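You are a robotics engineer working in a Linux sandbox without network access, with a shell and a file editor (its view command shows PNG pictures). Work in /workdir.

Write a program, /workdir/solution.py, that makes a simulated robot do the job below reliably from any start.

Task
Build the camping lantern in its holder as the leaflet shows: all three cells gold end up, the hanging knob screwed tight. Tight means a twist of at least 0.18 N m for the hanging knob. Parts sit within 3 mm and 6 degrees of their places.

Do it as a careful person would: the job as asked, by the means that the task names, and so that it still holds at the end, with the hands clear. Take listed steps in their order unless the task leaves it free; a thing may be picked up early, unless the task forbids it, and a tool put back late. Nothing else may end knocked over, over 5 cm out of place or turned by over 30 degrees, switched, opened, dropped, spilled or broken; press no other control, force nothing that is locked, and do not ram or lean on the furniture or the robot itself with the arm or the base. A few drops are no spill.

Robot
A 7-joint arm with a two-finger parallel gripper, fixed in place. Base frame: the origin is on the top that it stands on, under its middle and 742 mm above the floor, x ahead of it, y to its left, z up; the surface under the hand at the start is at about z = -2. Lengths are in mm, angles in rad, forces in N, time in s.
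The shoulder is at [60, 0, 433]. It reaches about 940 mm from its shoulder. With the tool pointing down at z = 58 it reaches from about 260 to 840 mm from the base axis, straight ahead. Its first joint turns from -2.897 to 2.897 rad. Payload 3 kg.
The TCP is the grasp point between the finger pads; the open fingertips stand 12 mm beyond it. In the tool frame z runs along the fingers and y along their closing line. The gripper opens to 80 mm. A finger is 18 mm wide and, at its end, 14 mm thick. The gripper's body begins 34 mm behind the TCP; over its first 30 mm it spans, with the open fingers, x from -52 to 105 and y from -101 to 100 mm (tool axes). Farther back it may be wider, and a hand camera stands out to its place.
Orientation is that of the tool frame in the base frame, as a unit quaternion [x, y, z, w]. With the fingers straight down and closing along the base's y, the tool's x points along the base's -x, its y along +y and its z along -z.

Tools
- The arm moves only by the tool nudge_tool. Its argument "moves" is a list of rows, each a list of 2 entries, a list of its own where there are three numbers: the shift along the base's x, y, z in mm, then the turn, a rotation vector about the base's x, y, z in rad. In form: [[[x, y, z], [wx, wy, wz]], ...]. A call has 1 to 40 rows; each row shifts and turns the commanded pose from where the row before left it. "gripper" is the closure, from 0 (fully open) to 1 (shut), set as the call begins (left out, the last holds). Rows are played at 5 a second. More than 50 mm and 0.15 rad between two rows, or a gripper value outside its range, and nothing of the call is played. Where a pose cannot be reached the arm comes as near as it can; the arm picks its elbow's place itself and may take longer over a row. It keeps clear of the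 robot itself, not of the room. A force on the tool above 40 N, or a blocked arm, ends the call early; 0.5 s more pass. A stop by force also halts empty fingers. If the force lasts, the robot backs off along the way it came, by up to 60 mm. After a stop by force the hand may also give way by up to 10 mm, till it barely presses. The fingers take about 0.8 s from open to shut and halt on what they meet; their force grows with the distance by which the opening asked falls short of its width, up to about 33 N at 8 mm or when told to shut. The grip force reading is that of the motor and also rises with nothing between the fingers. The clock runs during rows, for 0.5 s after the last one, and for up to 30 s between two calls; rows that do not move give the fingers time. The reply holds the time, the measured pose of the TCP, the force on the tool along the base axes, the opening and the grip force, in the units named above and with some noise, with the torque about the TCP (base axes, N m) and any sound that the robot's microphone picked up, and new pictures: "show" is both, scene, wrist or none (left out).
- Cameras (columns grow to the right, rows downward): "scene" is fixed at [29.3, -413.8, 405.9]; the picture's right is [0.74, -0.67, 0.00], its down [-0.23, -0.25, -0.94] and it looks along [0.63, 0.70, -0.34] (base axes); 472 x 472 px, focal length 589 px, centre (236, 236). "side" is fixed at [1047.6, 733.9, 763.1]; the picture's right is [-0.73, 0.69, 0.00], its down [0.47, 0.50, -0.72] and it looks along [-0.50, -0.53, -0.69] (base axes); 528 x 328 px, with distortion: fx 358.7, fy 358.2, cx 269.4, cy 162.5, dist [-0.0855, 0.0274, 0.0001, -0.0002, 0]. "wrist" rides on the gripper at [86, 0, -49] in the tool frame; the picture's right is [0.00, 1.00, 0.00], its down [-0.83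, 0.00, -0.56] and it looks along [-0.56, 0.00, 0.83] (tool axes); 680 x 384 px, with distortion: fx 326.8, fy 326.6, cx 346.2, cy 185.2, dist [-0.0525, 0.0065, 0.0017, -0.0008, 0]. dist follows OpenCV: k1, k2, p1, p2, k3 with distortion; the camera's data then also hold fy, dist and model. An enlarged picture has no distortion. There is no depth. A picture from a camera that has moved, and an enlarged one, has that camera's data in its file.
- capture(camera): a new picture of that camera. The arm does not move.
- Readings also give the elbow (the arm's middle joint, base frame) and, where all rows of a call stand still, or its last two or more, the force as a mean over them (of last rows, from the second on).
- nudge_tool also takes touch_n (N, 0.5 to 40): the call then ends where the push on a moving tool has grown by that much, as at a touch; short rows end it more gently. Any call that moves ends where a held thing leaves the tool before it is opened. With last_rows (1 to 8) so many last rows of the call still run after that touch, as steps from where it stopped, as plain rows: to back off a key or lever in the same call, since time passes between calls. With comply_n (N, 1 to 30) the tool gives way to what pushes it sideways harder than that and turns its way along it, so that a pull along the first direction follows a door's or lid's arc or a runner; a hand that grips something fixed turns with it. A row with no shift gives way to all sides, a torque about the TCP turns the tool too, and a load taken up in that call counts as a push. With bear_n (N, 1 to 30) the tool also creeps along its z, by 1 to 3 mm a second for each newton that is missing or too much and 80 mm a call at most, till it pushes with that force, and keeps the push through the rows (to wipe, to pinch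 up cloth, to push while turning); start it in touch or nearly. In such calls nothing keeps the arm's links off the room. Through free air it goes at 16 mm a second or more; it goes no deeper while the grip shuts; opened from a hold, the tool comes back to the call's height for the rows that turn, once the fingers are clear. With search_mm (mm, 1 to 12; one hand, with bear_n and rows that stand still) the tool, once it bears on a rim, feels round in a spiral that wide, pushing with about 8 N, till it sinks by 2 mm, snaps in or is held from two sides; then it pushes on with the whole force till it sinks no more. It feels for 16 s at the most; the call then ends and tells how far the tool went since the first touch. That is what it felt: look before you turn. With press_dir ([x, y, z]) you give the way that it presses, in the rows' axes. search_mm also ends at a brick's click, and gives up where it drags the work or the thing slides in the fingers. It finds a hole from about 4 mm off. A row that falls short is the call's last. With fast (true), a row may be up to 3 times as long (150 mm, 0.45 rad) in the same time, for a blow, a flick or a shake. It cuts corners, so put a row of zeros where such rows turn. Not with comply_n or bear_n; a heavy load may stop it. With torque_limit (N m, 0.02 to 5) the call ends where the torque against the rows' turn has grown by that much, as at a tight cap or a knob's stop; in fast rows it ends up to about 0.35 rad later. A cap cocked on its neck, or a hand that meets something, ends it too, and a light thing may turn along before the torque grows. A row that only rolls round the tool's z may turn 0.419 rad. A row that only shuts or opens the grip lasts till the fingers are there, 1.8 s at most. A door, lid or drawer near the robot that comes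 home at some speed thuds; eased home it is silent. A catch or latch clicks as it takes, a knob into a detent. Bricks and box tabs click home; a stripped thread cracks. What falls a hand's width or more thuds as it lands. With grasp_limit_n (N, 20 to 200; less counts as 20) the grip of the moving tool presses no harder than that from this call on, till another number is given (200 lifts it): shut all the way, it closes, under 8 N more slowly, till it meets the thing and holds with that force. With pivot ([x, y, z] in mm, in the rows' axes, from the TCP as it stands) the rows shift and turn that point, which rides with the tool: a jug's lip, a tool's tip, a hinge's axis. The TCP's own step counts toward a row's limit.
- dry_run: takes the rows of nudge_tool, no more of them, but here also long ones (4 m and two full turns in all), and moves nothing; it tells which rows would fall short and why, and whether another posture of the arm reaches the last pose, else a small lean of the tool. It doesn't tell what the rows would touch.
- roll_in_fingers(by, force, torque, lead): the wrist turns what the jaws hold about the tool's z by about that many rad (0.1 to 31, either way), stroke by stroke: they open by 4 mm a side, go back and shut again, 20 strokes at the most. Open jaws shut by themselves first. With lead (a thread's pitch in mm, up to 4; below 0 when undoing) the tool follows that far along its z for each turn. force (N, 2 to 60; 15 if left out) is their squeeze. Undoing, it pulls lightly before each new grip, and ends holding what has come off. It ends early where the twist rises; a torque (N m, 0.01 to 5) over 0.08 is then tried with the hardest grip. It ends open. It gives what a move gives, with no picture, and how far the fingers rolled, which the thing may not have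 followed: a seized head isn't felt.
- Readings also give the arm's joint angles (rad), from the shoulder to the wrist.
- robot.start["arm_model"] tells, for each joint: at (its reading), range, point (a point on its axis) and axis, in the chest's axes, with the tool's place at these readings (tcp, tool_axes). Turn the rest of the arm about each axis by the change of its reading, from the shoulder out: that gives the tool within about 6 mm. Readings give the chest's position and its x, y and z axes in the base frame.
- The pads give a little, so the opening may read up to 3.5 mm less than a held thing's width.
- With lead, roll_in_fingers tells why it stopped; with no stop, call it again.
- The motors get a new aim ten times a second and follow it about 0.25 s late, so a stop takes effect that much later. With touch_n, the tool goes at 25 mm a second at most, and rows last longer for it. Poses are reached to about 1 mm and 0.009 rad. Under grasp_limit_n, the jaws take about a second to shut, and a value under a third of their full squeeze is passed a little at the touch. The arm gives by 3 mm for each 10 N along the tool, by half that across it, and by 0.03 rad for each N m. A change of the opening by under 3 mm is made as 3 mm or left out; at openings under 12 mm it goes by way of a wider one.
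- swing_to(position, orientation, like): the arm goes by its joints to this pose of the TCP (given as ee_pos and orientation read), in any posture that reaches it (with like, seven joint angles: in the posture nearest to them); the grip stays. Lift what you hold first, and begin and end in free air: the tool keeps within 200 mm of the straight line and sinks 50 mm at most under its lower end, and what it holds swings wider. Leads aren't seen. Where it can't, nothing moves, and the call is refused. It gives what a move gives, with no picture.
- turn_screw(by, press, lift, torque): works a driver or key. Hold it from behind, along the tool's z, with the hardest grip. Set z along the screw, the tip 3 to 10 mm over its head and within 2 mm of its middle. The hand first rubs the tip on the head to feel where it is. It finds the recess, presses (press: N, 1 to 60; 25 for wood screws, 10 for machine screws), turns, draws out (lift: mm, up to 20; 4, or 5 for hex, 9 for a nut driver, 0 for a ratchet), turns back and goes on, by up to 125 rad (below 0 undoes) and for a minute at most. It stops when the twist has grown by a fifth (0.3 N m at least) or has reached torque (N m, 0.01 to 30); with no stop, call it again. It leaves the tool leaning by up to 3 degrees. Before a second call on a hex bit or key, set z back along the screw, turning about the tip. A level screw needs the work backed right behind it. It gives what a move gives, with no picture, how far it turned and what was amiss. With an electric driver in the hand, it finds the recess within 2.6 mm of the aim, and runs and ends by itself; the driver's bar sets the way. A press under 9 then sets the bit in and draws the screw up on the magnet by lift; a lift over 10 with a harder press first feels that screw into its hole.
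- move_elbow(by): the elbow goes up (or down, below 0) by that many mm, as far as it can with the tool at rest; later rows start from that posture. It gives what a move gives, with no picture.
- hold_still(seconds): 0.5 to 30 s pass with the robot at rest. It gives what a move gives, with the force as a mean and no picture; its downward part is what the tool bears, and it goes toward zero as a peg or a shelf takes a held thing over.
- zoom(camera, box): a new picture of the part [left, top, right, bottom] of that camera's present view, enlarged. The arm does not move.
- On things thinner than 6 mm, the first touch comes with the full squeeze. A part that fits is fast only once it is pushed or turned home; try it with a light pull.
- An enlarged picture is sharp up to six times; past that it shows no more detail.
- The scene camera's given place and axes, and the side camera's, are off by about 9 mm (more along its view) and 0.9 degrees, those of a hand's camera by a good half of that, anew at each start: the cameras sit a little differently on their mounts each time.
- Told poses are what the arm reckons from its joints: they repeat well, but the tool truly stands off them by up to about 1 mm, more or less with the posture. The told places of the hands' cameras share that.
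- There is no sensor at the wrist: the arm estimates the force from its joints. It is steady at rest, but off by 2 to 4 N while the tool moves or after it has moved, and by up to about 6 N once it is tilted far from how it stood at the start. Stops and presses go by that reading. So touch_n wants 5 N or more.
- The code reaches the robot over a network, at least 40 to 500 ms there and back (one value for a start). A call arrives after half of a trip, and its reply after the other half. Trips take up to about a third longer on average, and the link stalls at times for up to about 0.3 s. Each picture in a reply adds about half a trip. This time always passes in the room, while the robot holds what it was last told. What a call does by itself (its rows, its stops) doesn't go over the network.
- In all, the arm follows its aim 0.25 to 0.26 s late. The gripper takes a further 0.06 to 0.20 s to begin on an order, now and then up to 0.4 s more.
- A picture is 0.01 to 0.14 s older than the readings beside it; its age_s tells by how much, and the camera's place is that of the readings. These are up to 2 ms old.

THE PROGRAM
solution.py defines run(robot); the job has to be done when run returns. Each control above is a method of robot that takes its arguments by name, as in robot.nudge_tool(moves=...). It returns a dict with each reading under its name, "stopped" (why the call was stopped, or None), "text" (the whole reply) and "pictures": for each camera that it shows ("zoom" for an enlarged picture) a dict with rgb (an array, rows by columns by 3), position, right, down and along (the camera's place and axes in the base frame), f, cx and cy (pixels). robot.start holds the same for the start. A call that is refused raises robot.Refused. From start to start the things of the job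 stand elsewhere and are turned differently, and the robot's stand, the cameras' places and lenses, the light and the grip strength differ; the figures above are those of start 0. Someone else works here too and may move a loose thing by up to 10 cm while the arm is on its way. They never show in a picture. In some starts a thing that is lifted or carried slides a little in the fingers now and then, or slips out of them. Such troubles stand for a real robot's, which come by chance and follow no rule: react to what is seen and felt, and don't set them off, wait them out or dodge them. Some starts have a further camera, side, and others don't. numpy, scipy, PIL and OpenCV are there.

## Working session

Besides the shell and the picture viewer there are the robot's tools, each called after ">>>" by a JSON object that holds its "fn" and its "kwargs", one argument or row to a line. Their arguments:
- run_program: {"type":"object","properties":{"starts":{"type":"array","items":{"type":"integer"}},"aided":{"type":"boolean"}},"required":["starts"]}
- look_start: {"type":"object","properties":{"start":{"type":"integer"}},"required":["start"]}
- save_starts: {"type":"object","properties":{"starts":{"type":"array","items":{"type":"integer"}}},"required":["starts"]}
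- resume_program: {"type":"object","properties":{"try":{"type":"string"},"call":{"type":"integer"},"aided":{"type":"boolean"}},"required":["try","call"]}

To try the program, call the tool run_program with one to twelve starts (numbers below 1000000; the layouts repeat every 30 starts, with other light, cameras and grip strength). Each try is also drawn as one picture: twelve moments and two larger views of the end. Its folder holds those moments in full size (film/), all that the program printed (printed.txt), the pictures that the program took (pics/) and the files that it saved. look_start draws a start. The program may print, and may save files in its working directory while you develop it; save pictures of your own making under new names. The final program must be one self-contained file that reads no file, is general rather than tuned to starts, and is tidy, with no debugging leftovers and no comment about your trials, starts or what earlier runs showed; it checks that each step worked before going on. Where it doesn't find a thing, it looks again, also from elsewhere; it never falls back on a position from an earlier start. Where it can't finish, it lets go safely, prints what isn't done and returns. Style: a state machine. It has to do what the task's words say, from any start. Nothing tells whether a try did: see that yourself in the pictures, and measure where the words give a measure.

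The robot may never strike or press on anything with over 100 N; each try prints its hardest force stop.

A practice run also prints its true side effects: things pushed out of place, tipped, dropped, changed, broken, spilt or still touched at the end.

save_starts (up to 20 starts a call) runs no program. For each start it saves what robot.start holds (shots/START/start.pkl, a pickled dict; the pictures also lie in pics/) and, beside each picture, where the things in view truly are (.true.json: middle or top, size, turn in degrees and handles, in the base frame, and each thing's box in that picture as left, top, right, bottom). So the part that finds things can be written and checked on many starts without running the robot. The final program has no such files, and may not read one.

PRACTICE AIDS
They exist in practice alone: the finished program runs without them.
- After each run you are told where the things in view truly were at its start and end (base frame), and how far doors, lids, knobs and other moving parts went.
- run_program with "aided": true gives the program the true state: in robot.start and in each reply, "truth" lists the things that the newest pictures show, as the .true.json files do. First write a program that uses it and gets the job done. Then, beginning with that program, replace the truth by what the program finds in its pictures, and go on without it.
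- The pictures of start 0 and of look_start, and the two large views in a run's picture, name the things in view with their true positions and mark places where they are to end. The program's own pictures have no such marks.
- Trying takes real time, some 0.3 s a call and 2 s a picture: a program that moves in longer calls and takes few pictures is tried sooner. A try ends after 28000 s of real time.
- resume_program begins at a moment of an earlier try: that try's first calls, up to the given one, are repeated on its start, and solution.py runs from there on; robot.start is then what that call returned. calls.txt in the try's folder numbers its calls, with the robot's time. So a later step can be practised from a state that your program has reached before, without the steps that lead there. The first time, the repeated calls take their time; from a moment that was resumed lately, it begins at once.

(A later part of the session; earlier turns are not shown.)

View /tmp/o.jpg

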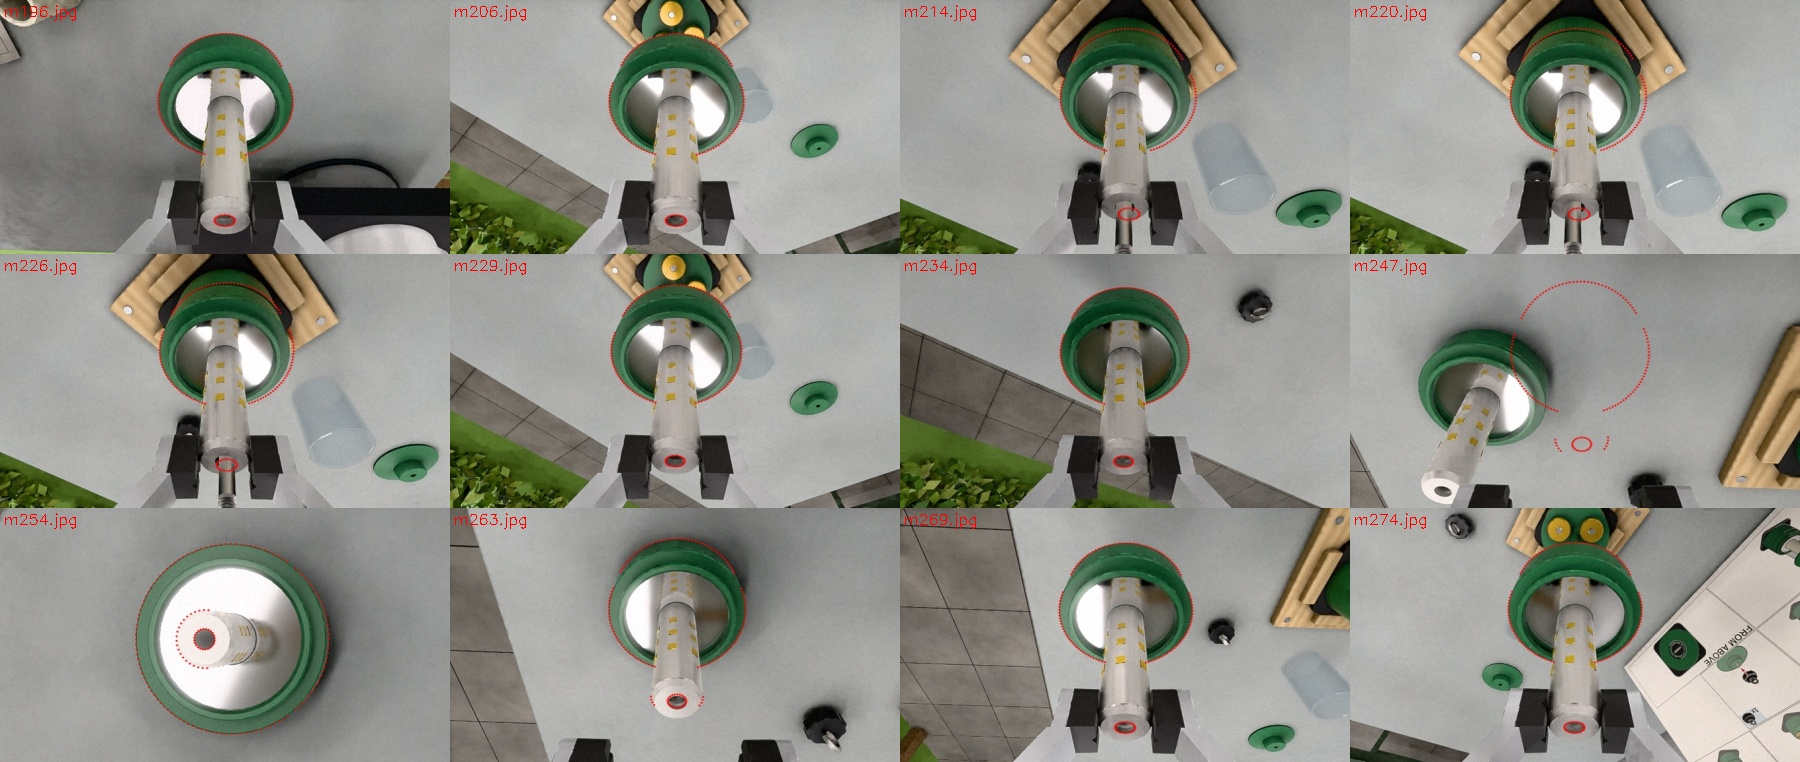

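```bash
cd /workdir; ls; cat final.sh; wc -l src/*.py; cat src/i_job.py
```

```text
__pycache__
build.sh
dev.py
dev_drop.py
dev_drop2.py
dev_truth.py
dev_x.py
e1.py
e2.py
final.sh
geo.py
geo2.py
lib.py
mont.py
old_job.py
pics
runs
shots
slips.sh
solution.py
src
start0
story.sh
sub.py
summ.py
t1.py
t2.py
t_base.py
t_cal.py
t_cal2.py
t_det.py
t_det2.py
t_dim.py
t_dim2.py
t_edges.py
t_fallen.py
t_ik.py
t_knob.py
t_mast.py
t_plan.py
t_route.py
t_sens.py
t_story.py
t_wall.py
tile.py
x0.py
x_survey.py
#!/bin/bash
cd /workdir; cat src/*.py | grep -vE '^\s*(note\(|show\(|if close: show\()' > solution.py; python3 -c "import solution" && wc -l solution.py
   91 src/a_geometry.py
   98 src/b_kinematics.py
  191 src/c_parts.py
  227 src/d_vision.py
  108 src/e_detect.py
  392 src/f_room.py
  160 src/g_arm.py
  143 src/h_scout.py
  314 src/i_job.py
 1724 total
# ---------------------------------------------------------------- the job

TIGHT = 0.36            # N m on the knob; the task asks for 0.18 at least
THREAD_LEAD = 1.0
SQUEEZE = 4.0           # how far under a part's width the fingers aim; shut all the way, they would fling it
SEATED = 2.5            # how far over its seat a part may show and count as home
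MOST_TROUBLES, MOST_STEPS = 11, 90      # for each part


class Job:
    """The state machine. Each state is a method that does one step and returns the next state."""

    def __init__(self, robot):
        self.robot, self.arm = robot, Arm(robot)
        self.bench = Bench(self.arm)
        self.scout = Scout(self.arm, self.bench)
        self.part = None        # the part in work
        self.held = None        # its pose in the tool frame, while the hand has it
        self.width = 0.0        # and its width between the pads
        self.reach = None       # the plan for its grip or its fitting
        self.seat = None        # where the part that is due is to go
        self.tight = False      # whether the knob has taken the full twist
        self.troubles = self.steps = 0

    def run(self):
        state = self.find_holder
        while state and self.troubles <= MOST_TROUBLES and self.steps <= MOST_STEPS:
            note('STATE', state.__name__)
            state = self.attempt(state)
        self.finish()

    def attempt(self, state):
        self.steps += 1
        try:
            return state()
        except (Trouble, self.robot.Refused) as trouble:
            print(f"{state.__name__}: {trouble}")
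            note('TROUBLE', trouble)
            self.troubles += getattr(trouble, "weight", 1)
            return self.recover

    @property
    def due(self):
        """The kind of part that is to go on next."""
        return ORDER[len(self.bench.fitted)]

    def approach(self):
        if not self.bench.go(self.reach, Part(self.part.kind, self.held).hulls(0) if self.held else []):
            raise Trouble("the arm has no free way")

    def descend(self, goal):
        """Goes on from the approach where nothing should be met; if something is, that posture is avoided."""
        if not self.arm.feel(goal, 8, 4.5):
            self.arm.failed.append(self.reach.posture)
            raise Trouble(f"the way down is not free ({self.arm.stopped})", weight=3 if self.arm.leant else 1)

    def has_part(self):
        return self.held is not None and abs(self.arm.gap - self.width) < SQUEEZE - 1.5

    def check_hold(self):
        """Measures how the part sits in the fingers; False if the camera cannot tell."""
        if not self.has_part():
            raise Trouble(f"the {self.part.kind.name} has left the fingers")
        seen = self.scout.held_pose(self.part.kind, self.held)
        self.held = seen or self.held
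        return seen is not None

    def height_over(self, place):
        return (self.arm.pose @ self.held).p[2] - place[2]

    def over(self, place, height):
        """The tool's pose that has the held part upright at that height over the place."""
        return holding(self.held, place + height * UP, azimuth_and_lean(self.reach.pose.R)[0])

    # ---- states

    def find_holder(self):
        pictures = self.robot.start["pictures"]
        places = [spot_base(View(pictures[camera])) for camera in ("scene", "side", "wrist") if camera in pictures]
        for place in [place for place in places if place is not None] + list(550 * heading(np.arange(2, -2, -0.7))):
            if self.scout.sight_base(place):
                self.scout.calibrate(HIGH_VIEWS)
                return self.find_leaflet
        raise Trouble("the lantern base is nowhere to be seen")

    def find_leaflet(self):
        """Once the leaflet's place is known, the hand can go low for more views of the base."""
        views = list(self.scout.survey_views(self.scout.around(NEAR_AIMS[2::-1])))
        self.bench.leaflet = spot_leaflet(views, self.bench.base.p)
        note('LEAFLET', self.bench.leaflet and self.bench.leaflet.p)
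        if self.bench.leaflet:
            self.scout.calibrate(LOW_VIEWS)
        return self.survey

    def survey(self):
        """Looks for the missing parts: where the hand is, round the holder, and then farther off."""
        bench, scout = self.bench, self.scout
        here = [bench.under(self.arm.pose.p)] if self.part else []
        rounds = [(here + scout.around(NEAR_AIMS + FAR_AIMS), [spot_standing, spot_lying, spot_upturned])]
        if not self.part:
            rounds.insert(0, (scout.around(NEAR_AIMS), [spot_standing]))
        self.arm.set_gap(FULL_GAP)
        for places, spot in rounds:
            for view in scout.survey_views(places):
                scout.scan(view, spot)
                if not any(map(bench.missing, ORDER)):
                    return self.choose
        if any(part.kind is self.due for part in bench.loose):
            return self.choose
        raise Trouble(f"no {self.due.name} is to be seen", weight=6)

    def choose(self):
        """Chooses the part to take: the one that is due, unless another stands in the way of that."""
        bench, kind = self.bench, self.due
        grips = {part: bench.plan_grip(part) for part in bench.loose if part.kind is kind}
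        if not grips:
            return self.survey
        self.seat = bench.next_seat(kind)
        fit = bench.plan_fit(kind, kind.held(kind.lean), self.seat)
        note('CHOOSE', kind.name, [(round(g.cost, 1), len(g.blockers)) for g in grips.values()], fit.cost, len(fit.blockers))
        if fit.cost == np.inf:
            print(f"the hand cannot get at the place of the {kind.name}")
            return None
        part = min(grips, key=lambda part: grips[part].effort - CLEARING_COST * (part in fit.blockers))
        self.part = next((other for other in grips[part].blockers + fit.blockers if other is not part), part)
        return self.inspect

    def inspect(self):
        """Looks whether the part and its neighbours are still where they were, and plans the grip."""
        before = list(self.bench.loose)
        self.arm.set_gap(FULL_GAP)
        if self.scout.look_at(self.part.middle, 380):
            self.scout.scan(self.arm.picture(), [spot_standing])
        if len(self.bench.loose) < len(before):
            return self.survey
        if self.bench.loose != before:
            return self.choose
        parts = [self.part] + self.bench.plan_grip(self.part).blockers
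        for part in parts[::-1] if self.part.kind is self.due else parts:
            self.reach = self.bench.plan_grip(part, at_once=True)
            if self.reach.free:
                self.part = part
                return self.grip
        raise Trouble(f"the hand cannot get at the {self.part.kind.name}", weight=3)

    def grip(self):
        """Comes down astride the part, with a last look just over it, shuts the fingers and lifts."""
        arm, part, kind, goal = self.arm, self.part, self.part.kind, self.reach.pose
        way, held = way_out(goal), goal.inverse() @ part.pose
        depth = np.vstack(part.hulls(0))[:, 2].max() - goal(np.vstack(finger_pieces(0, 100)))[:, 2].min()
        note('GRIP', kind.name, part.pose.p, np.array(azimuth_and_lean(goal.R)), self.reach.cost, self.reach.posture)
        self.width = self.reach.width
        arm.set_gap(opening(self.width))
        self.approach()
        self.descend(goal.shifted((depth + 22) * way))
        self.bench.loose.remove(part)
        if not self.scout.confirm(part):
            raise Trouble(f"the {kind.name} is no longer where it was")
        goal = part.pose @ held.inverse()
        if np.linalg.norm(turn_between(self.reach.pose.R, goal.R)) > 0.25:      # it rests in another way
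            self.bench.loose.append(part)
            return self.choose
        self.descend(goal.shifted((depth + 8) * way))
        self.descend(goal)
        arm.set_gap(self.width - SQUEEZE)
        self.held = arm.pose.inverse() @ part.pose
        if not self.has_part():
            raise Trouble(f"the fingers did not meet the {kind.name} as they should")
        arm.withdraw()
        self.check_hold()
        if kind is self.due:
            return self.carry
        self.bench.cleared.append(part.pose.p)
        return self.set_down

    def set_down(self):
        """Puts the held part down at a free place, upright if it can be, and easy to take again."""
        arm, kind = self.arm, self.part.kind
        self.check_hold()
        self.reach, planned = self.bench.plan_rest(kind, self.held), self.held
        if not self.reach.free:
            raise Trouble(f"there is no free place for the {kind.name}")
        note('SETDOWN', kind.name, self.reach.pose.p, self.reach.cost)
        self.approach()
        self.check_hold()
        if slid(planned, self.held) > 4:
            return self.set_down
        rest = self.reach.pose.shifted(-HOVER * UP)
        self.descend(rest.shifted(12 * UP))
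        arm.feel(rest.shifted(-8 * UP), 6, 2)
        self.part.settle(rest @ planned)
        self.bench.loose.append(self.part)
        self.held = None
        arm.set_gap(opening(self.width))
        arm.withdraw()
        return self.choose

    def carry(self):
        """Takes the part over its seat, and sees how it sits in the fingers there."""
        kind, planned = self.part.kind, self.held
        self.reach = self.bench.plan_fit(kind, self.held, self.seat)
        note('FIT', kind.name, self.reach.cost, len(self.reach.blockers), self.reach.posture)
        if not self.reach.free or not kind.leans[0] < azimuth_and_lean(self.reach.pose.R)[1] < kind.leans[1]:
            return self.set_down
        self.approach()
        if not self.check_hold():
            raise Trouble(f"the {kind.name} does not show in the fingers as it should")
        return self.carry if slid(planned, self.held) > 3 else self.insert

    def insert(self):
        """Lowers the part by touch; where it catches on the way, the hand feels round for the opening."""
        arm, kind, seat, planned = self.arm, self.part.kind, self.seat, self.held
        mouth = kind.entry - kind.seat
        if kind is not CELL:
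            arm.move(self.over(seat, ROD_HEIGHT + 16 - kind.seat), 5)
        if kind.entry < ROD_HEIGHT:
            self.descend(self.over(seat, mouth + 14))
            self.check_hold()
        for _ in range(3):
            if slid(planned, self.held) > 4:
                return self.carry
            arm.feel(self.over(seat, max(min(mouth + 5, self.height_over(seat)), 0)), 7, 3)
            arm.feel(self.over(seat, -5), 6, 2.5)
            note('  DOWN', kind.name, (arm.pose @ self.held).p - seat)
            if self.has_part() and self.height_over(seat) > kind.short:
                arm.follow([arm.aim] * 3, bear_n=8, search_mm=3, press_dir=[0, 0, -1])
                note('  SEARCH', kind.name, (arm.pose @ self.held).p - seat)
            if not self.has_part() or self.height_over(seat) < kind.short:
                return self.release
            arm.move(arm.aim.shifted(6 * UP), 3)
            self.check_hold()
        raise Trouble(f"the {kind.name} did not go home")

    def release(self):
        self.held = None
        self.arm.set_gap(max(self.width + 8, self.arm.gap))
        self.arm.move(self.arm.aim.shifted(55 * UP), 15)
        return self.verify

    def verify(self):
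        """Looks whether the part sits where it should."""
        kind = self.part.kind
        height = self.scout.height_over(kind, self.seat)
        note('VERIFY', kind.name, height)
        if height is None or height < -SEATED:
            raise Trouble(f"the {kind.name} is not in its place")
        self.part.pose = Pose(self.seat + height * UP)
        if kind is KNOB and not (self.tight and height < SEATED):
            return self.screw
        if height > SEATED:
            self.bench.loose.append(self.part)
            raise Trouble(f"the {kind.name} sits {height:.0f} mm too high")
        self.bench.fitted.append(Part(kind, Pose(self.seat)))
        self.arm.withdraw()
        self.troubles = self.steps = 0
        return self.stand_clear if kind is KNOB else self.choose

    def screw(self):
        """Turns the knob, from straight above, till it is tight; one that has jammed is backed off first."""
        arm, held = self.arm, KNOB.held(0)
        self.reach = self.bench.plan_fit(KNOB, held, self.part.pose.p)
        if not self.reach.free:
            raise Trouble("the hand cannot get over the knob")
        arm.set_gap(opening(KNOB.width))
        self.approach()
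        self.descend(self.reach.pose.shifted(-HOVER * UP))
        if self.tight:
            arm.roll(by=-7, force=30, lead=-THREAD_LEAD)
        self.tight = False
        for _ in range(6):
            arm.roll(by=25, force=20, lead=THREAD_LEAD, torque=TIGHT)
            if "torque asked for" in (arm.stopped or ""):
                self.tight = True
                break
        self.troubles += 2
        return self.release

    def stand_clear(self):
        self.scout.look_at(self.bench.base.p, 490)

    def recover(self):
        """Gets the hand clear after trouble."""
        if self.has_part():
            self.arm.withdraw()
            return self.set_down
        lost, self.held = self.held is not None, None
        if lost:
            self.arm.set_gap(self.width + 8)
        self.arm.withdraw()
        if lost and self.part.kind is self.due and level_distance(self.arm.pose.p, self.seat) < 80:
            return self.verify
        return self.survey if self.bench.base else self.find_holder

    def let_go(self):
        """The last resort: lowers the held part till it rests on whatever is under it."""
        self.arm.feel(self.arm.aim.shifted((self.bench.table - self.arm.aim.p[2]) * UP))
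        self.held = None
        self.arm.set_gap(opening(self.width))
        self.arm.withdraw()

    def finish(self):
        """Leaves the hand empty and clear, and tells what is not done."""
        state = self.attempt(self.recover)
        for _ in range(6):
            if state in (self.recover, self.set_down):
                state = self.attempt(state)
        if self.has_part():
            self.attempt(self.let_go)
        left = [kind.name for kind in ORDER[len(self.bench.fitted):]]
        print("Not done: " + ", ".join(left) if left else "The lantern is built.")


def run(robot):
    Job(robot).run()
```

```bash
cd /workdir; cat src/a_geometry.py src/b_kinematics.py src/c_parts.py
```

```text
"""Builds the camping lantern: three cells, lamp deck, diffuser, globe, hood and hanging knob.

Lengths are in mm, angles in rad, forces in N. The states of the job are in class Job.
"""
from copy import copy
from dataclasses import dataclass, field, replace
from itertools import product

import cv2
import numpy as np
from scipy import ndimage
from scipy.spatial.transform import Rotation

UP = np.array([0.0, 0.0, 1.0])
AZIMUTHS = np.arange(24) * np.pi / 12


# ---------------------------------------------------------------- geometry

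def unit(v):
    v = np.asarray(v, float)
    return v / np.maximum(np.linalg.norm(v, axis=-1, keepdims=True), 1e-12)


def turn(vector):
    return Rotation.from_rotvec(vector).as_matrix()


def turn_between(start, end):
    return Rotation.from_matrix(end @ start.T).as_rotvec()


def heading(angle):
    """The level unit vector(s) at that bearing."""
    return np.stack([np.cos(angle), np.sin(angle), np.zeros_like(angle)], axis=-1)


def bearing(v):
    return float(np.arctan2(v[1], v[0]))


def wrap(angle):
    return (angle + np.pi) % (2 * np.pi) - np.pi


def level_distance(a, b):
    return np.linalg.norm((np.asarray(a) - np.asarray(b))[..., :2], axis=-1)


def angle_between(a, b):
    return float(np.arccos(np.clip(unit(a) @ unit(b), -1, 1)))


def aligning(a, b):
    """The least turn that takes direction a to direction b."""
    return turn(unit(np.cross(a, b)) * angle_between(a, b))


@dataclass
class Pose:
    p: np.ndarray
    R: np.ndarray = field(default_factory=lambda: np.eye(3))

    def __post_init__(self):
        self.p = np.array(self.p, float)

    def __call__(self, points):
        return np.asarray(points, float) @ self.R.T + self.p

    def __matmul__(self, other):
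        return Pose(self(other.p), self.R @ other.R)

    def inverse(self):
        return Pose(-self.R.T @ self.p, self.R.T)

    def shifted(self, by):
        return Pose(self.p + by, self.R)

    def spun(self, angle):
        return Pose(self.p, self.R @ turn(angle * UP))

    @property
    def axis(self):
        return self.R[:, 2]


def small_pose(x):
    """A pose from three shifts and a rotation vector."""
    return Pose(x[:3], turn(x[3:6]))


# ---------------------------------------------------------------- kinematics

LEAST_REACH = 285.0     # from the shoulder to the wrist, with the elbow well short of its end


def tool_rotation(azimuth, lean):
    """Fingers down, leaning toward `azimuth`; the camera is behind, low for a positive lean."""
    return turn(UP * azimuth) @ turn([0, np.pi - lean, 0])


class Kinematics:
    """Forward and inverse kinematics from the arm's own model, for many postures at once."""

    def __init__(self, start):
        model = start["arm_model"]
        chest = Pose(start["chest position"], np.array(start["chest axes"]).T)
        self.zero = np.array(model["at"])
        margin = np.array([0.05, 0.05, 0.05, 0.09, 0.08, 0.05, 0.15])
        self.low, self.high = np.array(model["range"]).T + [margin, -margin]
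        self.high[0] = 2.05                         # beyond it, the elbow meets the robot's mast
        self.low[2], self.high[2] = -1.6, 1.6       # the elbow stays up
        self.points = chest(model["point"])
        self.axes = unit(np.array(model["axis"]) @ chest.R.T)
        self.tool = chest @ Pose(model["tcp"], np.array(model["tool_axes"]).T)
        self.shoulder = self.points[0]

    def confine(self, azimuth):
        """Keeps the arm on the side of its work, since the rest of the room is not known."""
        self.low[0], self.high[0] = np.clip(azimuth + np.array([-1.6, 1.6]), self.low[0], self.high[0])

    def forward(self, q):
        """The tool's place and axes, and each joint's place and axis, for each row of q."""
        q = np.atleast_2d(q)
        R, shift = np.tile(np.eye(3), (len(q), 1, 1)), np.zeros((len(q), 3))
        points, axes = [], []
        for point, axis, angle in zip(self.points, self.axes, (q - self.zero).T):
            points.append(R @ point + shift)
            axes.append(R @ axis)
            R = R @ turn(angle[:, None] * axis)
            shift = points[-1] - R @ point
        return R @ self.tool.p + shift, R @ self.tool.R, np.stack(points, 1), np.stack(axes, 1)

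    def solve(self, poses, near, easing=0, facing_counts=True):
        """Postures for the poses, from `near` on, and their strain (infinite where there is none).

        For `easing` steps the elbow gives way toward less strain.
        """
        p, R = np.array([pose.p for pose in poses]), np.array([pose.R for pose in poses])
        q = np.clip(np.atleast_2d(near), self.low, self.high)
        for step in range(easing + 20):
            at, facing, points, axes = self.forward(q)
            twist = Rotation.from_matrix(R @ facing.transpose(0, 2, 1)).as_rotvec()
            error = np.hstack([(p - at) / 300, facing_counts * twist])
            Jt = np.concatenate([np.cross(axes, at[:, None] - points) / 300, facing_counts * axes], axis=2)
            ease = np.clip(-0.15 * self.strain(q)[1], -0.1, 0.1) * (step < easing)
            change = np.zeros_like(q)
            for _ in range(2):      # the second time without the joints that have come to an end
                Jt = Jt * ~((q <= self.low) & (change < 0) | (q >= self.high) & (change > 0))[..., None]
                J = Jt.transpose(0, 2, 1)
                rest = error[..., None] - J @ ease[..., None]
                change = ease + (Jt @ np.linalg.solve(J @ Jt + 1e-3 * np.eye(6), rest))[..., 0]
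            change /= np.maximum(1, np.abs(change).max(axis=1, keepdims=True) / 0.3)
            q = np.clip(q + change, self.low, self.high)
        return q, np.where(np.linalg.norm(error, axis=1) < 0.002, self.strain(q)[0], np.inf)

    def raised(self, posture, points, floor):
        """A posture near the given one that has these points of the tool no lower than the floor."""
        pose = self.pose(posture)
        lift = floor - pose(points)[:, 2].min()
        if lift < 10:
            return posture
        wrist = self.forward(posture)[2][0, 5] - self.shoulder + lift * UP
        cramped = np.sqrt(max(LEAST_REACH ** 2 - wrist[2] ** 2, 0)) - np.hypot(*wrist[:2])
        pose = pose.shifted(lift * UP + max(cramped, 0) * heading(bearing(wrist)))
        q, strain = self.solve([pose], posture)
        if strain[0] == np.inf or np.abs(q - posture).max() > 0.9:
            q, _ = self.solve([pose], posture, facing_counts=False)
        return q[0]

    def pose(self, posture):
        p, R, _, _ = self.forward(posture)
        return Pose(p[0], R[0])

    def postures(self, poses, count=24):
        """That many tries at a posture for each pose, pose by pose, and their strain."""
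        seeds = np.random.default_rng(0).uniform(self.low, self.high, (count, 7))
        seeds[:, [1, 3, 5]] = 0.7, 1.9, 0.8
        return self.solve([pose for pose in poses for _ in seeds], np.tile(seeds, (len(poses), 1)), easing=50)

    def strain(self, q):
        """How awkward postures are, and the slope of that: a swung elbow, joints near their ends."""
        weight = np.array([0, 0, 1.0, 0, 0.15, 0, 0])
        low = self.low + [0.4, 0.4, 0.4, 0.8, 0.35, 0.6, 0.4]
        high = self.high - [0.2, 0.3, 0.4, 0.25, 0.35, 0.4, 0.4]
        beyond = q - np.clip(q, low, high)
        return (weight * q ** 2 + 5 * beyond ** 2).sum(axis=1), 2 * (weight * q + 5 * beyond)


# ---------------------------------------------------------------- the parts

# Colour keys: weights of red, green and blue that fall by about 1 across an edge, going outward.
GREEN = np.array([-1, 1, 0]) / 25
NAVY = np.array([-1, -0.6, 0.6]) / 55
GOLD = np.array([1, 0, -1]) / 70
IVORY = np.array([1.15, 0.15, -0.85]) / 16
GLASS = np.array([-1, 0.2, 0.95]) / 7
DARK = -np.ones(3) / 150
SHADE = -np.ones(3) / 60

FULL_GAP = 80.0
PAD_MIDDLE, PAD_HALF = 3.0, 9.0     # a pad's middle beyond the TCP, and half its side
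BASE_HEIGHT, BASE_RADIUS = 54.0, 40.0
WELL_RADIUS, WELL_OFFSET = 13.55, 21.0
ROD_HEIGHT, ROD_RADIUS = 175.0, 3.0
HOLDER = [(70, 70, 13), (57, 57, 24)]       # half widths and height of its board and of its fences


@dataclass
class Rim:
    """A circular edge: where a wall's upper `end` (+1) or lower end (-1) is outlined, or a hole (0)."""
    radius: float
    z: float
    key: np.ndarray
    end: int = 0
    count: int = 72
    centre: tuple = (0.0, 0.0, 0.0)
    lobes: int = 0
    swell: float = 0.0
    chamfer: float = 0.0

    def trace(self, eye):
        angle = np.arange(self.count) * 2 * np.pi / self.count
        out = heading(angle)
        radius = self.radius + self.swell * np.cos(self.lobes * angle)
        slope = -self.swell * self.lobes * np.sin(self.lobes * angle) / self.radius
        points = self.centre + radius[:, None] * out + self.z * UP
        along = unit(np.cross(UP, out) + slope[:, None] * out)
        facing, over = ((eye - points) * out).sum(axis=1), eye[2] - self.z
        inner = (facing + self.end * over) * facing > 0
        points -= self.chamfer * np.where(inner[:, None], out, self.end * UP)
        keep = self.shows(facing, over)
        return points[keep], along[keep], out[keep] + self.end * UP

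    def shows(self, facing, over):
        return self.end * facing * over <= 0


class Band(Rim):
    """A line round a wall, where the wall faces the eye."""

    def shows(self, facing, over):
        return facing >= 0


@dataclass
class Wall:
    """The two silhouette lines of a cylinder."""
    radius: float
    low: float
    high: float
    key: np.ndarray
    count: int = 16

    def trace(self, eye):
        distance = np.hypot(eye[0], eye[1])
        if distance < self.radius + 0.12 * abs(eye[2]):
            return (np.zeros((0, 3)),) * 3
        out = heading(bearing(eye) + np.repeat([1, -1], self.count) * np.arccos(self.radius / distance))
        z = np.tile(np.linspace(self.low, self.high, self.count), 2)
        return self.radius * out + z[:, None] * UP, np.tile(UP, (len(z), 1)), out


@dataclass(eq=False)
class Shape:
    """A thing as upright cylinders (radius, low, high) and the edges that show in a picture."""
    name: str
    solids: list
    edges: list
    folds: int          # how often its outline repeats round its axis; 0 for a round thing

    @property
    def radius(self):
        return max(solid[0] for solid in self.solids)

    @property
    def height(self):
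        return max(solid[2] for solid in self.solids)

    def hulls(self, margin):
        """For each of the cylinders, points that enclose it."""
        return [np.vstack([(radius + margin) * heading(AZIMUTHS) + z * UP for z in (low - margin, high + margin)])
                for radius, low, high in self.solids]

    def outline(self, eye):
        """Points, tangents, outward directions, keys and edge numbers, as seen from `eye`."""
        traces = [edge.trace(eye) for edge in self.edges]
        points, along, out = (np.vstack(column) for column in zip(*traces))
        number = np.repeat(np.arange(len(traces)), [len(trace[0]) for trace in traces])
        keys = np.array([edge.key for edge in self.edges])[number]
        seen = ~hidden(points, eye, self.solids)
        if self is KNOB:    # black before black makes no edge
            seen &= ~hidden(points, 2 * points - eye, self.solids)
        return points[seen], along[seen], out[seen], keys[seen], number[seen]


@dataclass(eq=False)
class Kind(Shape):
    """A kind of loose part; its origin is the middle of its underside."""
    face: tuple         # a circle on it (radius, height), a colour key and the least level of that
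    width: float        # between the pads
    grip: float         # how far down the fingers come, as a height on the part
    lean: float         # of the hand, when it fits the part
    entry: float        # height of the underside over the table when it meets its guide
    seat: float         # the same, when it is home
    falls: tuple = (np.pi / 2,)     # the tilts at which it comes to lie
    leans: tuple = (-0.8, 1.35)     # the least and the most that the hand may lean to fit it
    short: float = 1.8  # how far over its seat the hand may leave it
    ahead: float = 0.0  # how far its axis lies ahead of the pads' middle

    def held(self, lean):
        """The part's pose in the tool frame, when the hand takes it upright with that lean."""
        R = tool_rotation(0, lean)
        middle = self.grip + PAD_HALF * (np.cos(lean) + abs(np.sin(lean)))
        return Pose([-self.ahead * np.sign(lean), 0, middle] - PAD_MIDDLE * R[:, 2], R).inverse()

    def lying(self, place, azimuth, tilt):
        """Its pose with its middle over the place, tipped toward the azimuth."""
        R = turn(azimuth * UP) @ turn([0, tilt, 0])
        hulls = self.hulls(0)[:2] if self is KNOB else self.hulls(0)    # the knob's ring may lie flat
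        lowest = (np.vstack(hulls) @ R[2]).min()
        return Pose(place - self.height / 2 * R[:, 2] * [1, 1, 0] - lowest * UP, R)


def hidden(points, eye, solids, slack=0.9):
    """Which of the points have one of the upright cylinders between them and the eye."""
    ray = eye - points
    rise = np.where(np.abs(ray[:, 2]) < 1e-6, 1e-6, ray[:, 2])
    nearest = -(points * ray)[:, :2].sum(axis=1) / np.maximum((ray[:, :2] ** 2).sum(axis=1), 1e-9)
    blocked = np.zeros(len(points), bool)
    for radius, low, high in solids:
        ends = np.sort((np.array([[low + slack], [high - slack]]) - points[:, 2]) / rise, axis=0)
        first, last = np.clip(ends, 0, 1)
        closest = points + np.clip(nearest, first, last)[:, None] * ray
        blocked |= (last > first) & (np.hypot(closest[:, 0], closest[:, 1]) < radius - slack)
    return blocked


WELLS = WELL_OFFSET * heading(AZIMUTHS[2::8])

BASE = Shape("lantern base", [(BASE_RADIUS, 0, BASE_HEIGHT), (ROD_RADIUS + 1.5, 0, ROD_HEIGHT)],
             [Rim(BASE_RADIUS, BASE_HEIGHT, GREEN, 1, 120), Band(BASE_RADIUS, BASE_HEIGHT, -SHADE, -1, 60)]
             + [Rim(WELL_RADIUS, BASE_HEIGHT, SHADE, 0, 48, well) for well in WELLS], folds=3)

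CELL = Kind("cell", [(13, 0, 48.6)],
            [Rim(13, 0, NAVY, -1, chamfer=1.1), Wall(13, 3, 33, NAVY), Band(13, 35.2, GOLD, -1, 90),
             Wall(12.9, 38, 45, GOLD, 6), Rim(12.87, 48.6, GOLD, 1, 100, chamfer=1.4)],
            folds=0, face=(8, 48, GOLD, 0.6),
            width=25.5, grip=31.5, lean=0.7, entry=BASE_HEIGHT, seat=20, leans=(0.55, 0.9), short=9, ahead=3.5)
CELL_HEAD = replace(CELL, edges=[edge for edge in CELL.edges if edge.key is GOLD])     # what shows over a well
DECK = Kind("lamp deck", [(40, 0, 21), (34, 0, 26), (10.4, 0, 90.1)],
            [Rim(39.9, 0.3, GREEN, -1, 120), Rim(40, 20.9, GREEN, 1, 120),
             Rim(10.5, 87.6, -SHADE, 1, 40), Rim(3.7, 90.1, DARK, 0, 24)],
            folds=0, face=(22, 22, -GREEN, -0.5),
            width=20.5, grip=77.5, lean=0, entry=ROD_HEIGHT, seat=BASE_HEIGHT, falls=(np.pi / 2, 1.98),
            leans=(-0.8, 0.8))
DIFFUSER = Kind("diffuser tube", [(15, 0, 66.8)],
                [Rim(14.85, 0.5, IVORY, -1), Wall(15, 4, 62, IVORY, 24), Rim(14.9, 66.4, IVORY, 1),
                 Rim(11.15, 65.7, SHADE, 0, 48)],
                folds=0, face=(13, 66.8, -DARK, 1.3),
                width=29.5, grip=56, lean=0, entry=144, seat=76)
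GLOBE = Kind("globe", [(29, 0, 70)],
             [Rim(29, 0.3, GLASS, -1, 100), Wall(28.9, 4, 66, GLASS, 24), Rim(28.7, 69.7, GLASS, 1, 100)],
             folds=0, face=(15, 35, -DARK, 1.3),
             width=58, grip=56, lean=0, entry=82, seat=76)
HOOD = Kind("hood", [(42, 0, 3), (27, 0, 6), (17.3, 0, 20.1)],
            [Rim(41.8, 0.1, GREEN, -1, 120), Rim(41.9, 3, GREEN, 1, 120), Rim(3.7, 20.1, SHADE, 0, 32)],
            folds=0, face=(24, 5, GREEN, 0.6),
            width=34.4, grip=9, lean=0, entry=ROD_HEIGHT, seat=146, falls=())
KNOB = Kind("hanging knob", [(9, 0, 5), (14.7, 5, 16), (9, 16, 34)],
            [Rim(8.9, 0.1, SHADE, -1, 48), Wall(8.9, 1.5, 4, SHADE, 4),
             Rim(15.3, 5.4, SHADE, -1, 100, lobes=10, swell=0.6), Wall(15.75, 7, 13, SHADE, 6),
             Rim(15.35, 14.9, DARK, 1, 100, lobes=10, swell=0.6)],
            folds=10, face=(12, 16, -GREEN, -0.6),
            width=30.5, grip=4, lean=0, entry=ROD_HEIGHT, seat=166, falls=(0.7, np.pi / 2, 2.1),
            leans=(-0.25, 0.25), short=7.5)

ORDER = [CELL, CELL, CELL, DECK, DIFFUSER, GLOBE, HOOD, KNOB]
```

```bash
cd /workdir; cat src/d_vision.py src/e_detect.py
```

```text
# ---------------------------------------------------------------- vision

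class View:
    """A picture with its camera; `mount` is how the camera truly sits against its told place."""

    def __init__(self, picture, mount=None):
        self.rgb = np.asarray(picture["rgb"], np.float32)
        self.f = picture["f"]
        self.centre = np.array([picture["cx"], picture["cy"]]) - 0.5
        u, _, vt = np.linalg.svd(np.column_stack([picture["right"], picture["down"], picture["along"]]))
        self.told = Pose(picture["position"], u @ vt)
        self.pose = self.told if mount is None else self.told @ mount
        self.clear = np.zeros(self.rgb.shape[:2], np.uint8)
        self.clear[3:-3, 3:-3] = 1

    def pixels(self, local):
        """Where points that are given in the camera's frame show."""
        return self.f * local[..., :2] / np.maximum(local[..., 2:], 1.0) + self.centre

    def project(self, points):
        return self.pixels(self.pose.inverse()(points))

    def behind(self, hulls):
        """The view with all that lies behind these convex bodies marked as unseen."""
        view = copy(self)
        view.clear = self.clear.copy()
        for hull in hulls:
            local = self.pose.inverse()(hull)
            if local[:, 2].max() > 1:
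                outline = cv2.convexHull(np.clip(self.pixels(local), -2e4, 2e4).astype(np.int32))
                cv2.fillConvexPoly(view.clear, outline, 0)
        return view

    def shows(self, pixels):
        column, row = np.moveaxis(np.round(pixels).astype(int), -1, 0)
        rows, columns = self.clear.shape
        return self.clear[np.clip(row, 0, rows - 1), np.clip(column, 0, columns - 1)] > 0

    def colours(self, pixels, blur=0.8):
        """The colours at a table of pixel positions."""
        image = cv2.GaussianBlur(self.rgb, (0, 0), blur)
        where = np.clip(pixels, -1, 1e4).astype(np.float32)
        return cv2.remap(image, where, None, cv2.INTER_LINEAR, borderMode=cv2.BORDER_REPLICATE)


class Trace:
    """A shape's outline in a view, with the strength of the picture's edges across it."""

    def __init__(self, view, shape, local, reach):
        """`local` is the shape's pose in the camera's frame; `reach` (mm) is how far to look."""
        points, along, out, keys, number = shape.outline(local.inverse().p)
        pixels = view.pixels(local(points))
        seen = view.shows(pixels)
        self.view, self.expected = view, len(points)
        self.points, self.pixels, self.number = points[seen], pixels[seen], number[seen]
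        self.scale = view.f / max(np.linalg.norm(local(points.mean(axis=0))), 1.0)
        tangent = unit(view.pixels(local(self.points + 0.1 * along[seen])) - self.pixels)
        outward = view.pixels(local(self.points + 0.1 * out[seen])) - self.pixels
        self.normal = tangent[:, ::-1] * [1, -1]
        self.normal *= np.where((self.normal * outward).sum(axis=1) < 0, -1, 1)[:, None]
        self.step = max(0.5, reach * self.scale / 60, self.scale / 12)
        half = int(max(reach * self.scale, 3) / self.step)
        self.offsets = np.arange(-half, half + 1) * self.step
        self.strength = np.zeros((len(self.points), len(self.offsets)))
        if len(self.points):
            across = np.arange(-half - 3, half + 4)[:, None] * self.step
            line = self.pixels[:, None] + self.normal[:, None] * across
            lines = np.vstack([line + tangent[:, None] * k * self.step for k in (-3, 0, 3)])
            colour = view.colours(lines, max(0.9, self.step)).reshape(3, len(line), -1, 3).mean(axis=0)
            level = (colour * keys[seen][:, None]).sum(axis=2)
            self.strength = np.maximum(level[:, :-6] - level[:, 6:], 0) * view.shows(line[:, 3:-3])

    def shift(self, local):
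        """How far (pixels) each point moves outward when the shape takes that pose."""
        return ((self.view.pixels(local(self.points)) - self.pixels) * self.normal).sum(axis=1)

    def slopes(self, place, x, spread):
        """How far each point moves outward when one of x grows by its spread."""
        shifts = [self.shift(place(x + step, self.view)) for step in np.diag(spread / 1000)]
        return 1000 * (shifts - self.shift(place(x, self.view))).T

    def peaks(self):
        """The offset (pixels) and the strength of the best edge near each point."""
        s = self.strength
        top = (s[:, 1:-1] >= s[:, :-2]) & (s[:, 1:-1] > s[:, 2:])
        near = np.exp(-(self.offsets[1:-1] / self.offsets[-1]) ** 2)
        i, k = np.arange(len(s)), (top * s[:, 1:-1] * near).argmax(axis=1) + 1
        before, at, after = s[i, k - 1], s[i, k], s[i, k + 1]
        between = np.clip(0.5 * (after - before) / np.maximum(2 * at - before - after, 1e-6), -1, 1)
        return self.offsets[k] + between * self.step, at * top[i, k - 1]


@dataclass
class Fit:
    x: np.ndarray
    match: float        # the share of the visible outline that lies on an edge
    weakest: float      # the same for the worst of the shape's edges
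    seen: float         # the share of the outline that is in the picture


def align(view, shape, place, x, spread, reach):
    """Searches x +- spread for where the outline lies best; place(x, view) gives its local pose."""
    trace = Trace(view, shape, place(x, view), reach)
    if len(trace.points) < 10:
        return x
    slopes = trace.slopes(place, x, spread) / trace.step
    evidence = trace.strength ** 2 / (trace.strength ** 2 + 0.25)
    rows, middle = np.arange(len(slopes)), len(trace.offsets) // 2
    random = np.random.default_rng(0)
    tries = random.uniform(-1, 1, (3000, len(x)))
    for size in (0.08, 0.04, 0.02, 0.01, 0.005):
        table = ndimage.gaussian_filter1d(evidence, max(0.5, 0.5 * size * middle), axis=1)
        table[:, [0, -1]] = 0
        column = np.clip(np.rint(tries @ slopes.T).astype(int) + middle, 0, 2 * middle)
        score = table[rows, column].mean(axis=1) - 0.02 * (tries ** 2).mean(axis=1)
        best = tries[np.argsort(-score)[:30]]
        first, second, third = best[random.integers(0, 30, (3, 900))]
        tries = np.vstack([best, first + 0.5 * (second - third) + random.normal(0, size, first.shape)])
    return x + best[0] * spread


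def refine(views, shape, place, x, spread):
    """Moves the outline onto the nearest edges in all the views, by robust least squares."""
    for reach in (1.5, 1.0, 0.7):
        traces = [Trace(view, shape, place(x, view), reach) for view in views]
        noise = np.concatenate([np.full(len(t.points), max(0.6, 0.2 * reach * t.scale)) for t in traces])
        slopes = np.vstack([t.slopes(place, x, spread) for t in traces]) / noise[:, None]
        offset, strength = np.hstack([t.peaks() for t in traces])
        change = np.zeros(len(x))
        for _ in range(6):
            miss = offset / noise - slopes @ change
            weighted = slopes.T * np.clip(2 * strength - 0.3, 0, 1) / (1 + miss ** 2)
            change = np.linalg.solve(weighted @ slopes + 4 * np.eye(len(x)),
                                     weighted @ (offset / noise) - 4 * x / spread)
        x = x + change * spread
    good = (np.abs(offset / noise - slopes @ change) < 3) & (strength > 0.3)
    number = np.concatenate([t.number for t in traces])
    shares = [good[number == k].mean() for k in np.unique(number) if (number == k).sum() >= 15]
    return Fit(x, good.sum() / max(len(good), 10), min(shares, default=0.0),
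               len(good) / max(sum(t.expected for t in traces), 1))


def fit_pose(view, shape, pose, spread, frame=None):
    """The pose near the given one at which the shape shows, and how well it does.

    It may be off by `spread`: three shifts and three turns in that frame (else level, at its middle).
    """
    middle = pose(shape.height / 2 * UP)
    frame = frame or Pose(middle)
    spread = np.array(spread, float)
    rims = frame.inverse()(pose([edge.z * UP for edge in shape.edges if isinstance(edge, Rim)]))
    swing = np.linalg.norm(np.cross(spread[3:], rims), axis=1).max()
    reach = np.linalg.norm([*(1.2 * spread[:3]), 1.5 * swing, 1.5])
    free, spread = np.eye(6)[spread > 0], spread[spread > 0]

    def moved(x):
        return frame @ small_pose(x @ free) @ frame.inverse() @ pose

    def place(x, seen_by):
        return seen_by.pose.inverse() @ moved(x)

    x = np.zeros(len(spread))
    for share in (1, 0.3):
        x = align(view, shape, place, x, share * spread, share * reach)
    fit = refine([view], shape, place, x, spread)
    return moved(fit.x), fit


def best_fit(view, shape, poses, spread, frame=None):
    """The best of the fits from those poses, with the shape turned in any way about its axis."""
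    spins = np.arange(0, 2 * np.pi / shape.folds, 0.21) if shape.folds else [0]
    spread = [*spread[:5], max(spread[5], 0.13 * (shape.folds > 0))]
    return max((fit_pose(view, shape, pose.spun(spin), spread, frame) for pose in poses for spin in spins),
               key=lambda fitted: fitted[1].match)


def table_grid(centre, half, pitch, z):
    steps = np.arange(-half, half + pitch, pitch)
    x, y = np.meshgrid(centre[0] + steps, centre[1] + steps)
    return np.dstack([x, y, np.full_like(x, z)])


def spot_base(view):
    """Roughly where a green drum stands on a wooden board, or None."""
    pitch = 5.0
    grid = table_grid([0, 0], 900, pitch, 0.0)
    distance = np.linalg.norm(table_grid([0, 0], 75, pitch, 0.0), axis=2)
    score = level_distance(grid, [0, 0, 0]) < 900
    for height, hues, area in ((BASE_HEIGHT - 8, (115, 175), distance < BASE_RADIUS),
                               (14, (20, 55), (distance > 52) & (distance < 72))):
        pixels = view.project(grid + height * UP)
        hue, saturation, _ = cv2.split(cv2.cvtColor(view.colours(pixels), cv2.COLOR_RGB2HSV))
        mask = (hue > hues[0]) & (hue < hues[1]) & (saturation > 0.25) & view.shows(pixels)
        score = score * cv2.filter2D(mask.astype(np.float32), -1, area / area.sum())
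    best = np.unravel_index(score.argmax(), score.shape)
    return grid[best] if score[best] > 0.25 else None


def calibrate(views, bases):
    """The camera's mount and the base's pose that explain the base's pose in each of the views."""
    spread = np.array([5, 5, 5, 0.01, 0.01, 0.01, 10, 10, 10, 0.1])

    def base(x):
        return Pose(bases[-1].p + x[6:9], turn(x[9] * UP) @ bases[-1].R)

    def place(x, view):
        return (view.told @ small_pose(x)).inverse() @ base(x)

    traces = [Trace(view, BASE, view.pose.inverse() @ seen, 1.0) for view, seen in zip(views, bases)]
    x = np.zeros(len(spread))
    for _ in range(3):
        slopes = np.vstack([t.slopes(place, x, spread) for t in traces])
        miss = np.concatenate([t.shift(place(x, t.view)) for t in traces])
        x = x - spread * np.linalg.solve(slopes.T @ slopes + 30 * np.eye(len(x)),
                                         slopes.T @ miss + 30 * x / spread)
    fit = refine(views, BASE, place, x, spread)
    return small_pose(fit.x), base(fit.x), fit


def square_with_holder(view, base):
    """Of the base's three poses that look alike, the one that is square with the wooden board."""
    ways = heading(np.linspace(0, 2 * np.pi, 100))
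    border = (HOLDER[0][0] - 4) * ways / np.abs(ways).max(axis=1, keepdims=True) + HOLDER[0][2] * UP
    return max((base.spun(angle) for angle in AZIMUTHS[::8]),
               key=lambda pose: (view.colours(view.project(pose(border))[None]) @ GOLD).sum())


MAP_PITCH = 2.0


def colour_falls(view, key, table, height):
    """The view as a map of the plane at that height: its places, and where the colour key falls."""
    eye = view.pose.p
    middle = eye + view.pose.axis * min((eye[2] - table) / max(-view.pose.axis[2], 0.1), 700)
    grid = table_grid(middle, min(1.1 * (eye[2] - table), 560), MAP_PITCH, table)
    pixels = view.project(grid + height * UP)
    level = cv2.GaussianBlur(view.colours(pixels) @ key, (0, 0), 0.8)
    fall = -4 * np.dstack(np.gradient(level)[::-1]) * view.shows(pixels)[..., None]
    return grid, (fall / (0.4 + np.linalg.norm(fall, axis=2, keepdims=True))).astype(np.float32)


def agreement(fall, kernel):
    return sum(cv2.filter2D(fall[..., axis], -1, kernel[..., axis]) for axis in (0, 1))


def summits(score, kind):
    """The rows and columns of the score's peaks, the highest first."""
    peaks = (score == ndimage.maximum_filter(score, int(2 * kind.radius / MAP_PITCH))) & (score > 0.15)
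    return tuple(np.argwhere(peaks)[np.argsort(-score[peaks])].T)


def spot_standing(view, kind, table, tilt=0.0):
    """The poses on end at which the rims of that kind of part fit the view best, best first."""
    pose = kind.lying(np.zeros(3), 0, tilt)
    rims = [edge for edge in kind.edges if isinstance(edge, Rim) and edge.radius > 10.5]
    around = table_grid([0, 0], MAP_PITCH * (kind.radius // MAP_PITCH + 3), MAP_PITCH, 0)
    score = 0.0
    for rim in rims:
        grid, fall = colour_falls(view, rim.key, table, pose(rim.z * UP)[2])
        counts = rim.shows(((view.pose.p - grid)[..., :2] * unit(fall)).sum(axis=2) - rim.radius, pose.axis[2])
        ring = np.exp(-((np.linalg.norm(around, axis=2, keepdims=True) - rim.radius) / MAP_PITCH) ** 2)
        score += agreement(fall * counts[..., None], ring * unit(around) / ring.sum())
    score /= sum(0.5 if rim.end else 1.0 for rim in rims)
    return [pose.shifted(place) for place in grid[summits(score, kind)]]


def spot_upturned(view, kind, table):
    return spot_standing(view, kind, table, np.pi) if kind is CELL else []


def spot_lying(view, kind, table):
    """The fallen poses at which the outline of that kind of part fits the view best, best first."""
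    poses = [kind.lying(np.zeros(3), azimuth, tilt) for tilt in kind.falls for azimuth in np.arange(36) * np.pi / 18]
    if not poses:
        return []
    half = int((kind.radius + kind.height / 2) / MAP_PITCH) + 3
    maps = {tuple(edge.key): colour_falls(view, edge.key, table, kind.radius) for edge in kind.edges}
    scores = []
    for pose in poses:
        points, along, out, keys, _ = kind.outline(pose.inverse()(500 * UP))
        across = np.cross(along @ pose.R.T, UP)
        across *= np.sign((across * (out @ pose.R.T)).sum(axis=1, keepdims=True))
        columns, rows, _ = np.rint(pose(points) / MAP_PITCH + half).astype(int).T
        score = 0.0
        for key, (grid, fall) in maps.items():
            kernel = np.zeros((2 * half + 1, 2 * half + 1, 3))
            np.add.at(kernel, (rows, columns), across * (keys == key).all(axis=1, keepdims=True))
            score += agreement(fall, cv2.GaussianBlur(kernel, (0, 0), 0.7))
        scores.append(score / np.linalg.norm(across, axis=1).sum())
    peaks = summits(np.max(scores, axis=0), kind)
    return [poses[k].shifted(place) for k, place in zip(np.argmax(scores, axis=0)[peaks], grid[peaks])]


def face_level(view, kind, pose):
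    radius, height, key, least = kind.face
    pixels = view.project(pose(radius * heading(AZIMUTHS) + height * UP))
    return np.median(view.colours(pixels[None]) @ key) - least


LEAFLET_CORNERS = np.array([[-210, 45, 265], [-210, -96, 3], [210, -96, 3], [210, 45, 265.0]])


def spot_leaflet(views, base):
    """The pose of the leaflet, from its foot and side edges, or None. It faces the holder."""
    steps = np.linspace(0.03, 0.97, 24)[:, None]
    corners = zip(LEAFLET_CORNERS, LEAFLET_CORNERS[1:])
    edge = np.vstack([a + steps * (b - a) for a, b in corners])
    inward = np.repeat([[1, 0, 0], unit(LEAFLET_CORNERS[0] - LEAFLET_CORNERS[1]), [-1, 0, 0]], 24, axis=0)
    levels = [cv2.GaussianBlur(view.rgb @ IVORY, (0, 0), 1.0) for view in views]

    def support(tries, width):
        R = turn(tries[:, 2:] * UP).transpose(0, 2, 1)
        total = np.zeros((len(tries), len(edge)))
        for view, level in zip(views, levels):
            pixels = [view.project((edge + side * width * inward + tries[:, None] * [1, 1, 0]) @ R + base)
                      for side in (1, -1)]
            inner, outer = (cv2.remap(level, np.clip(p, -1, 1e4).astype(np.float32), None, cv2.INTER_LINEAR)
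                            for p in pixels)
            total += (np.clip(inner - outer, 0, 1) - 0.45) * view.shows(pixels[0]) * view.shows(pixels[1])
        return np.clip(total, -0.45, 0.55).mean(axis=1)

    pitch = np.array([30, 20, 0.1])
    ranges = np.arange(-8, 9), np.arange(9, 27), np.arange(63)
    tries = np.stack(np.meshgrid(*ranges), axis=-1).reshape(-1, 3) * pitch
    nearby = np.stack(np.meshgrid(*[np.arange(-2, 3)] * 3), axis=-1).reshape(-1, 3)
    for width in (22, 10, 5, 4):
        score = support(tries, width)
        best = tries[np.argsort(-score)[:12]]
        pitch = pitch / 2.5
        tries = (best[:, None] + nearby * pitch).reshape(-1, 3)
    if score.max() < 0.15:
        return None
    return Pose(base, turn(best[0, 2] * UP)) @ Pose(best[0] * [1, 1, 0])
```

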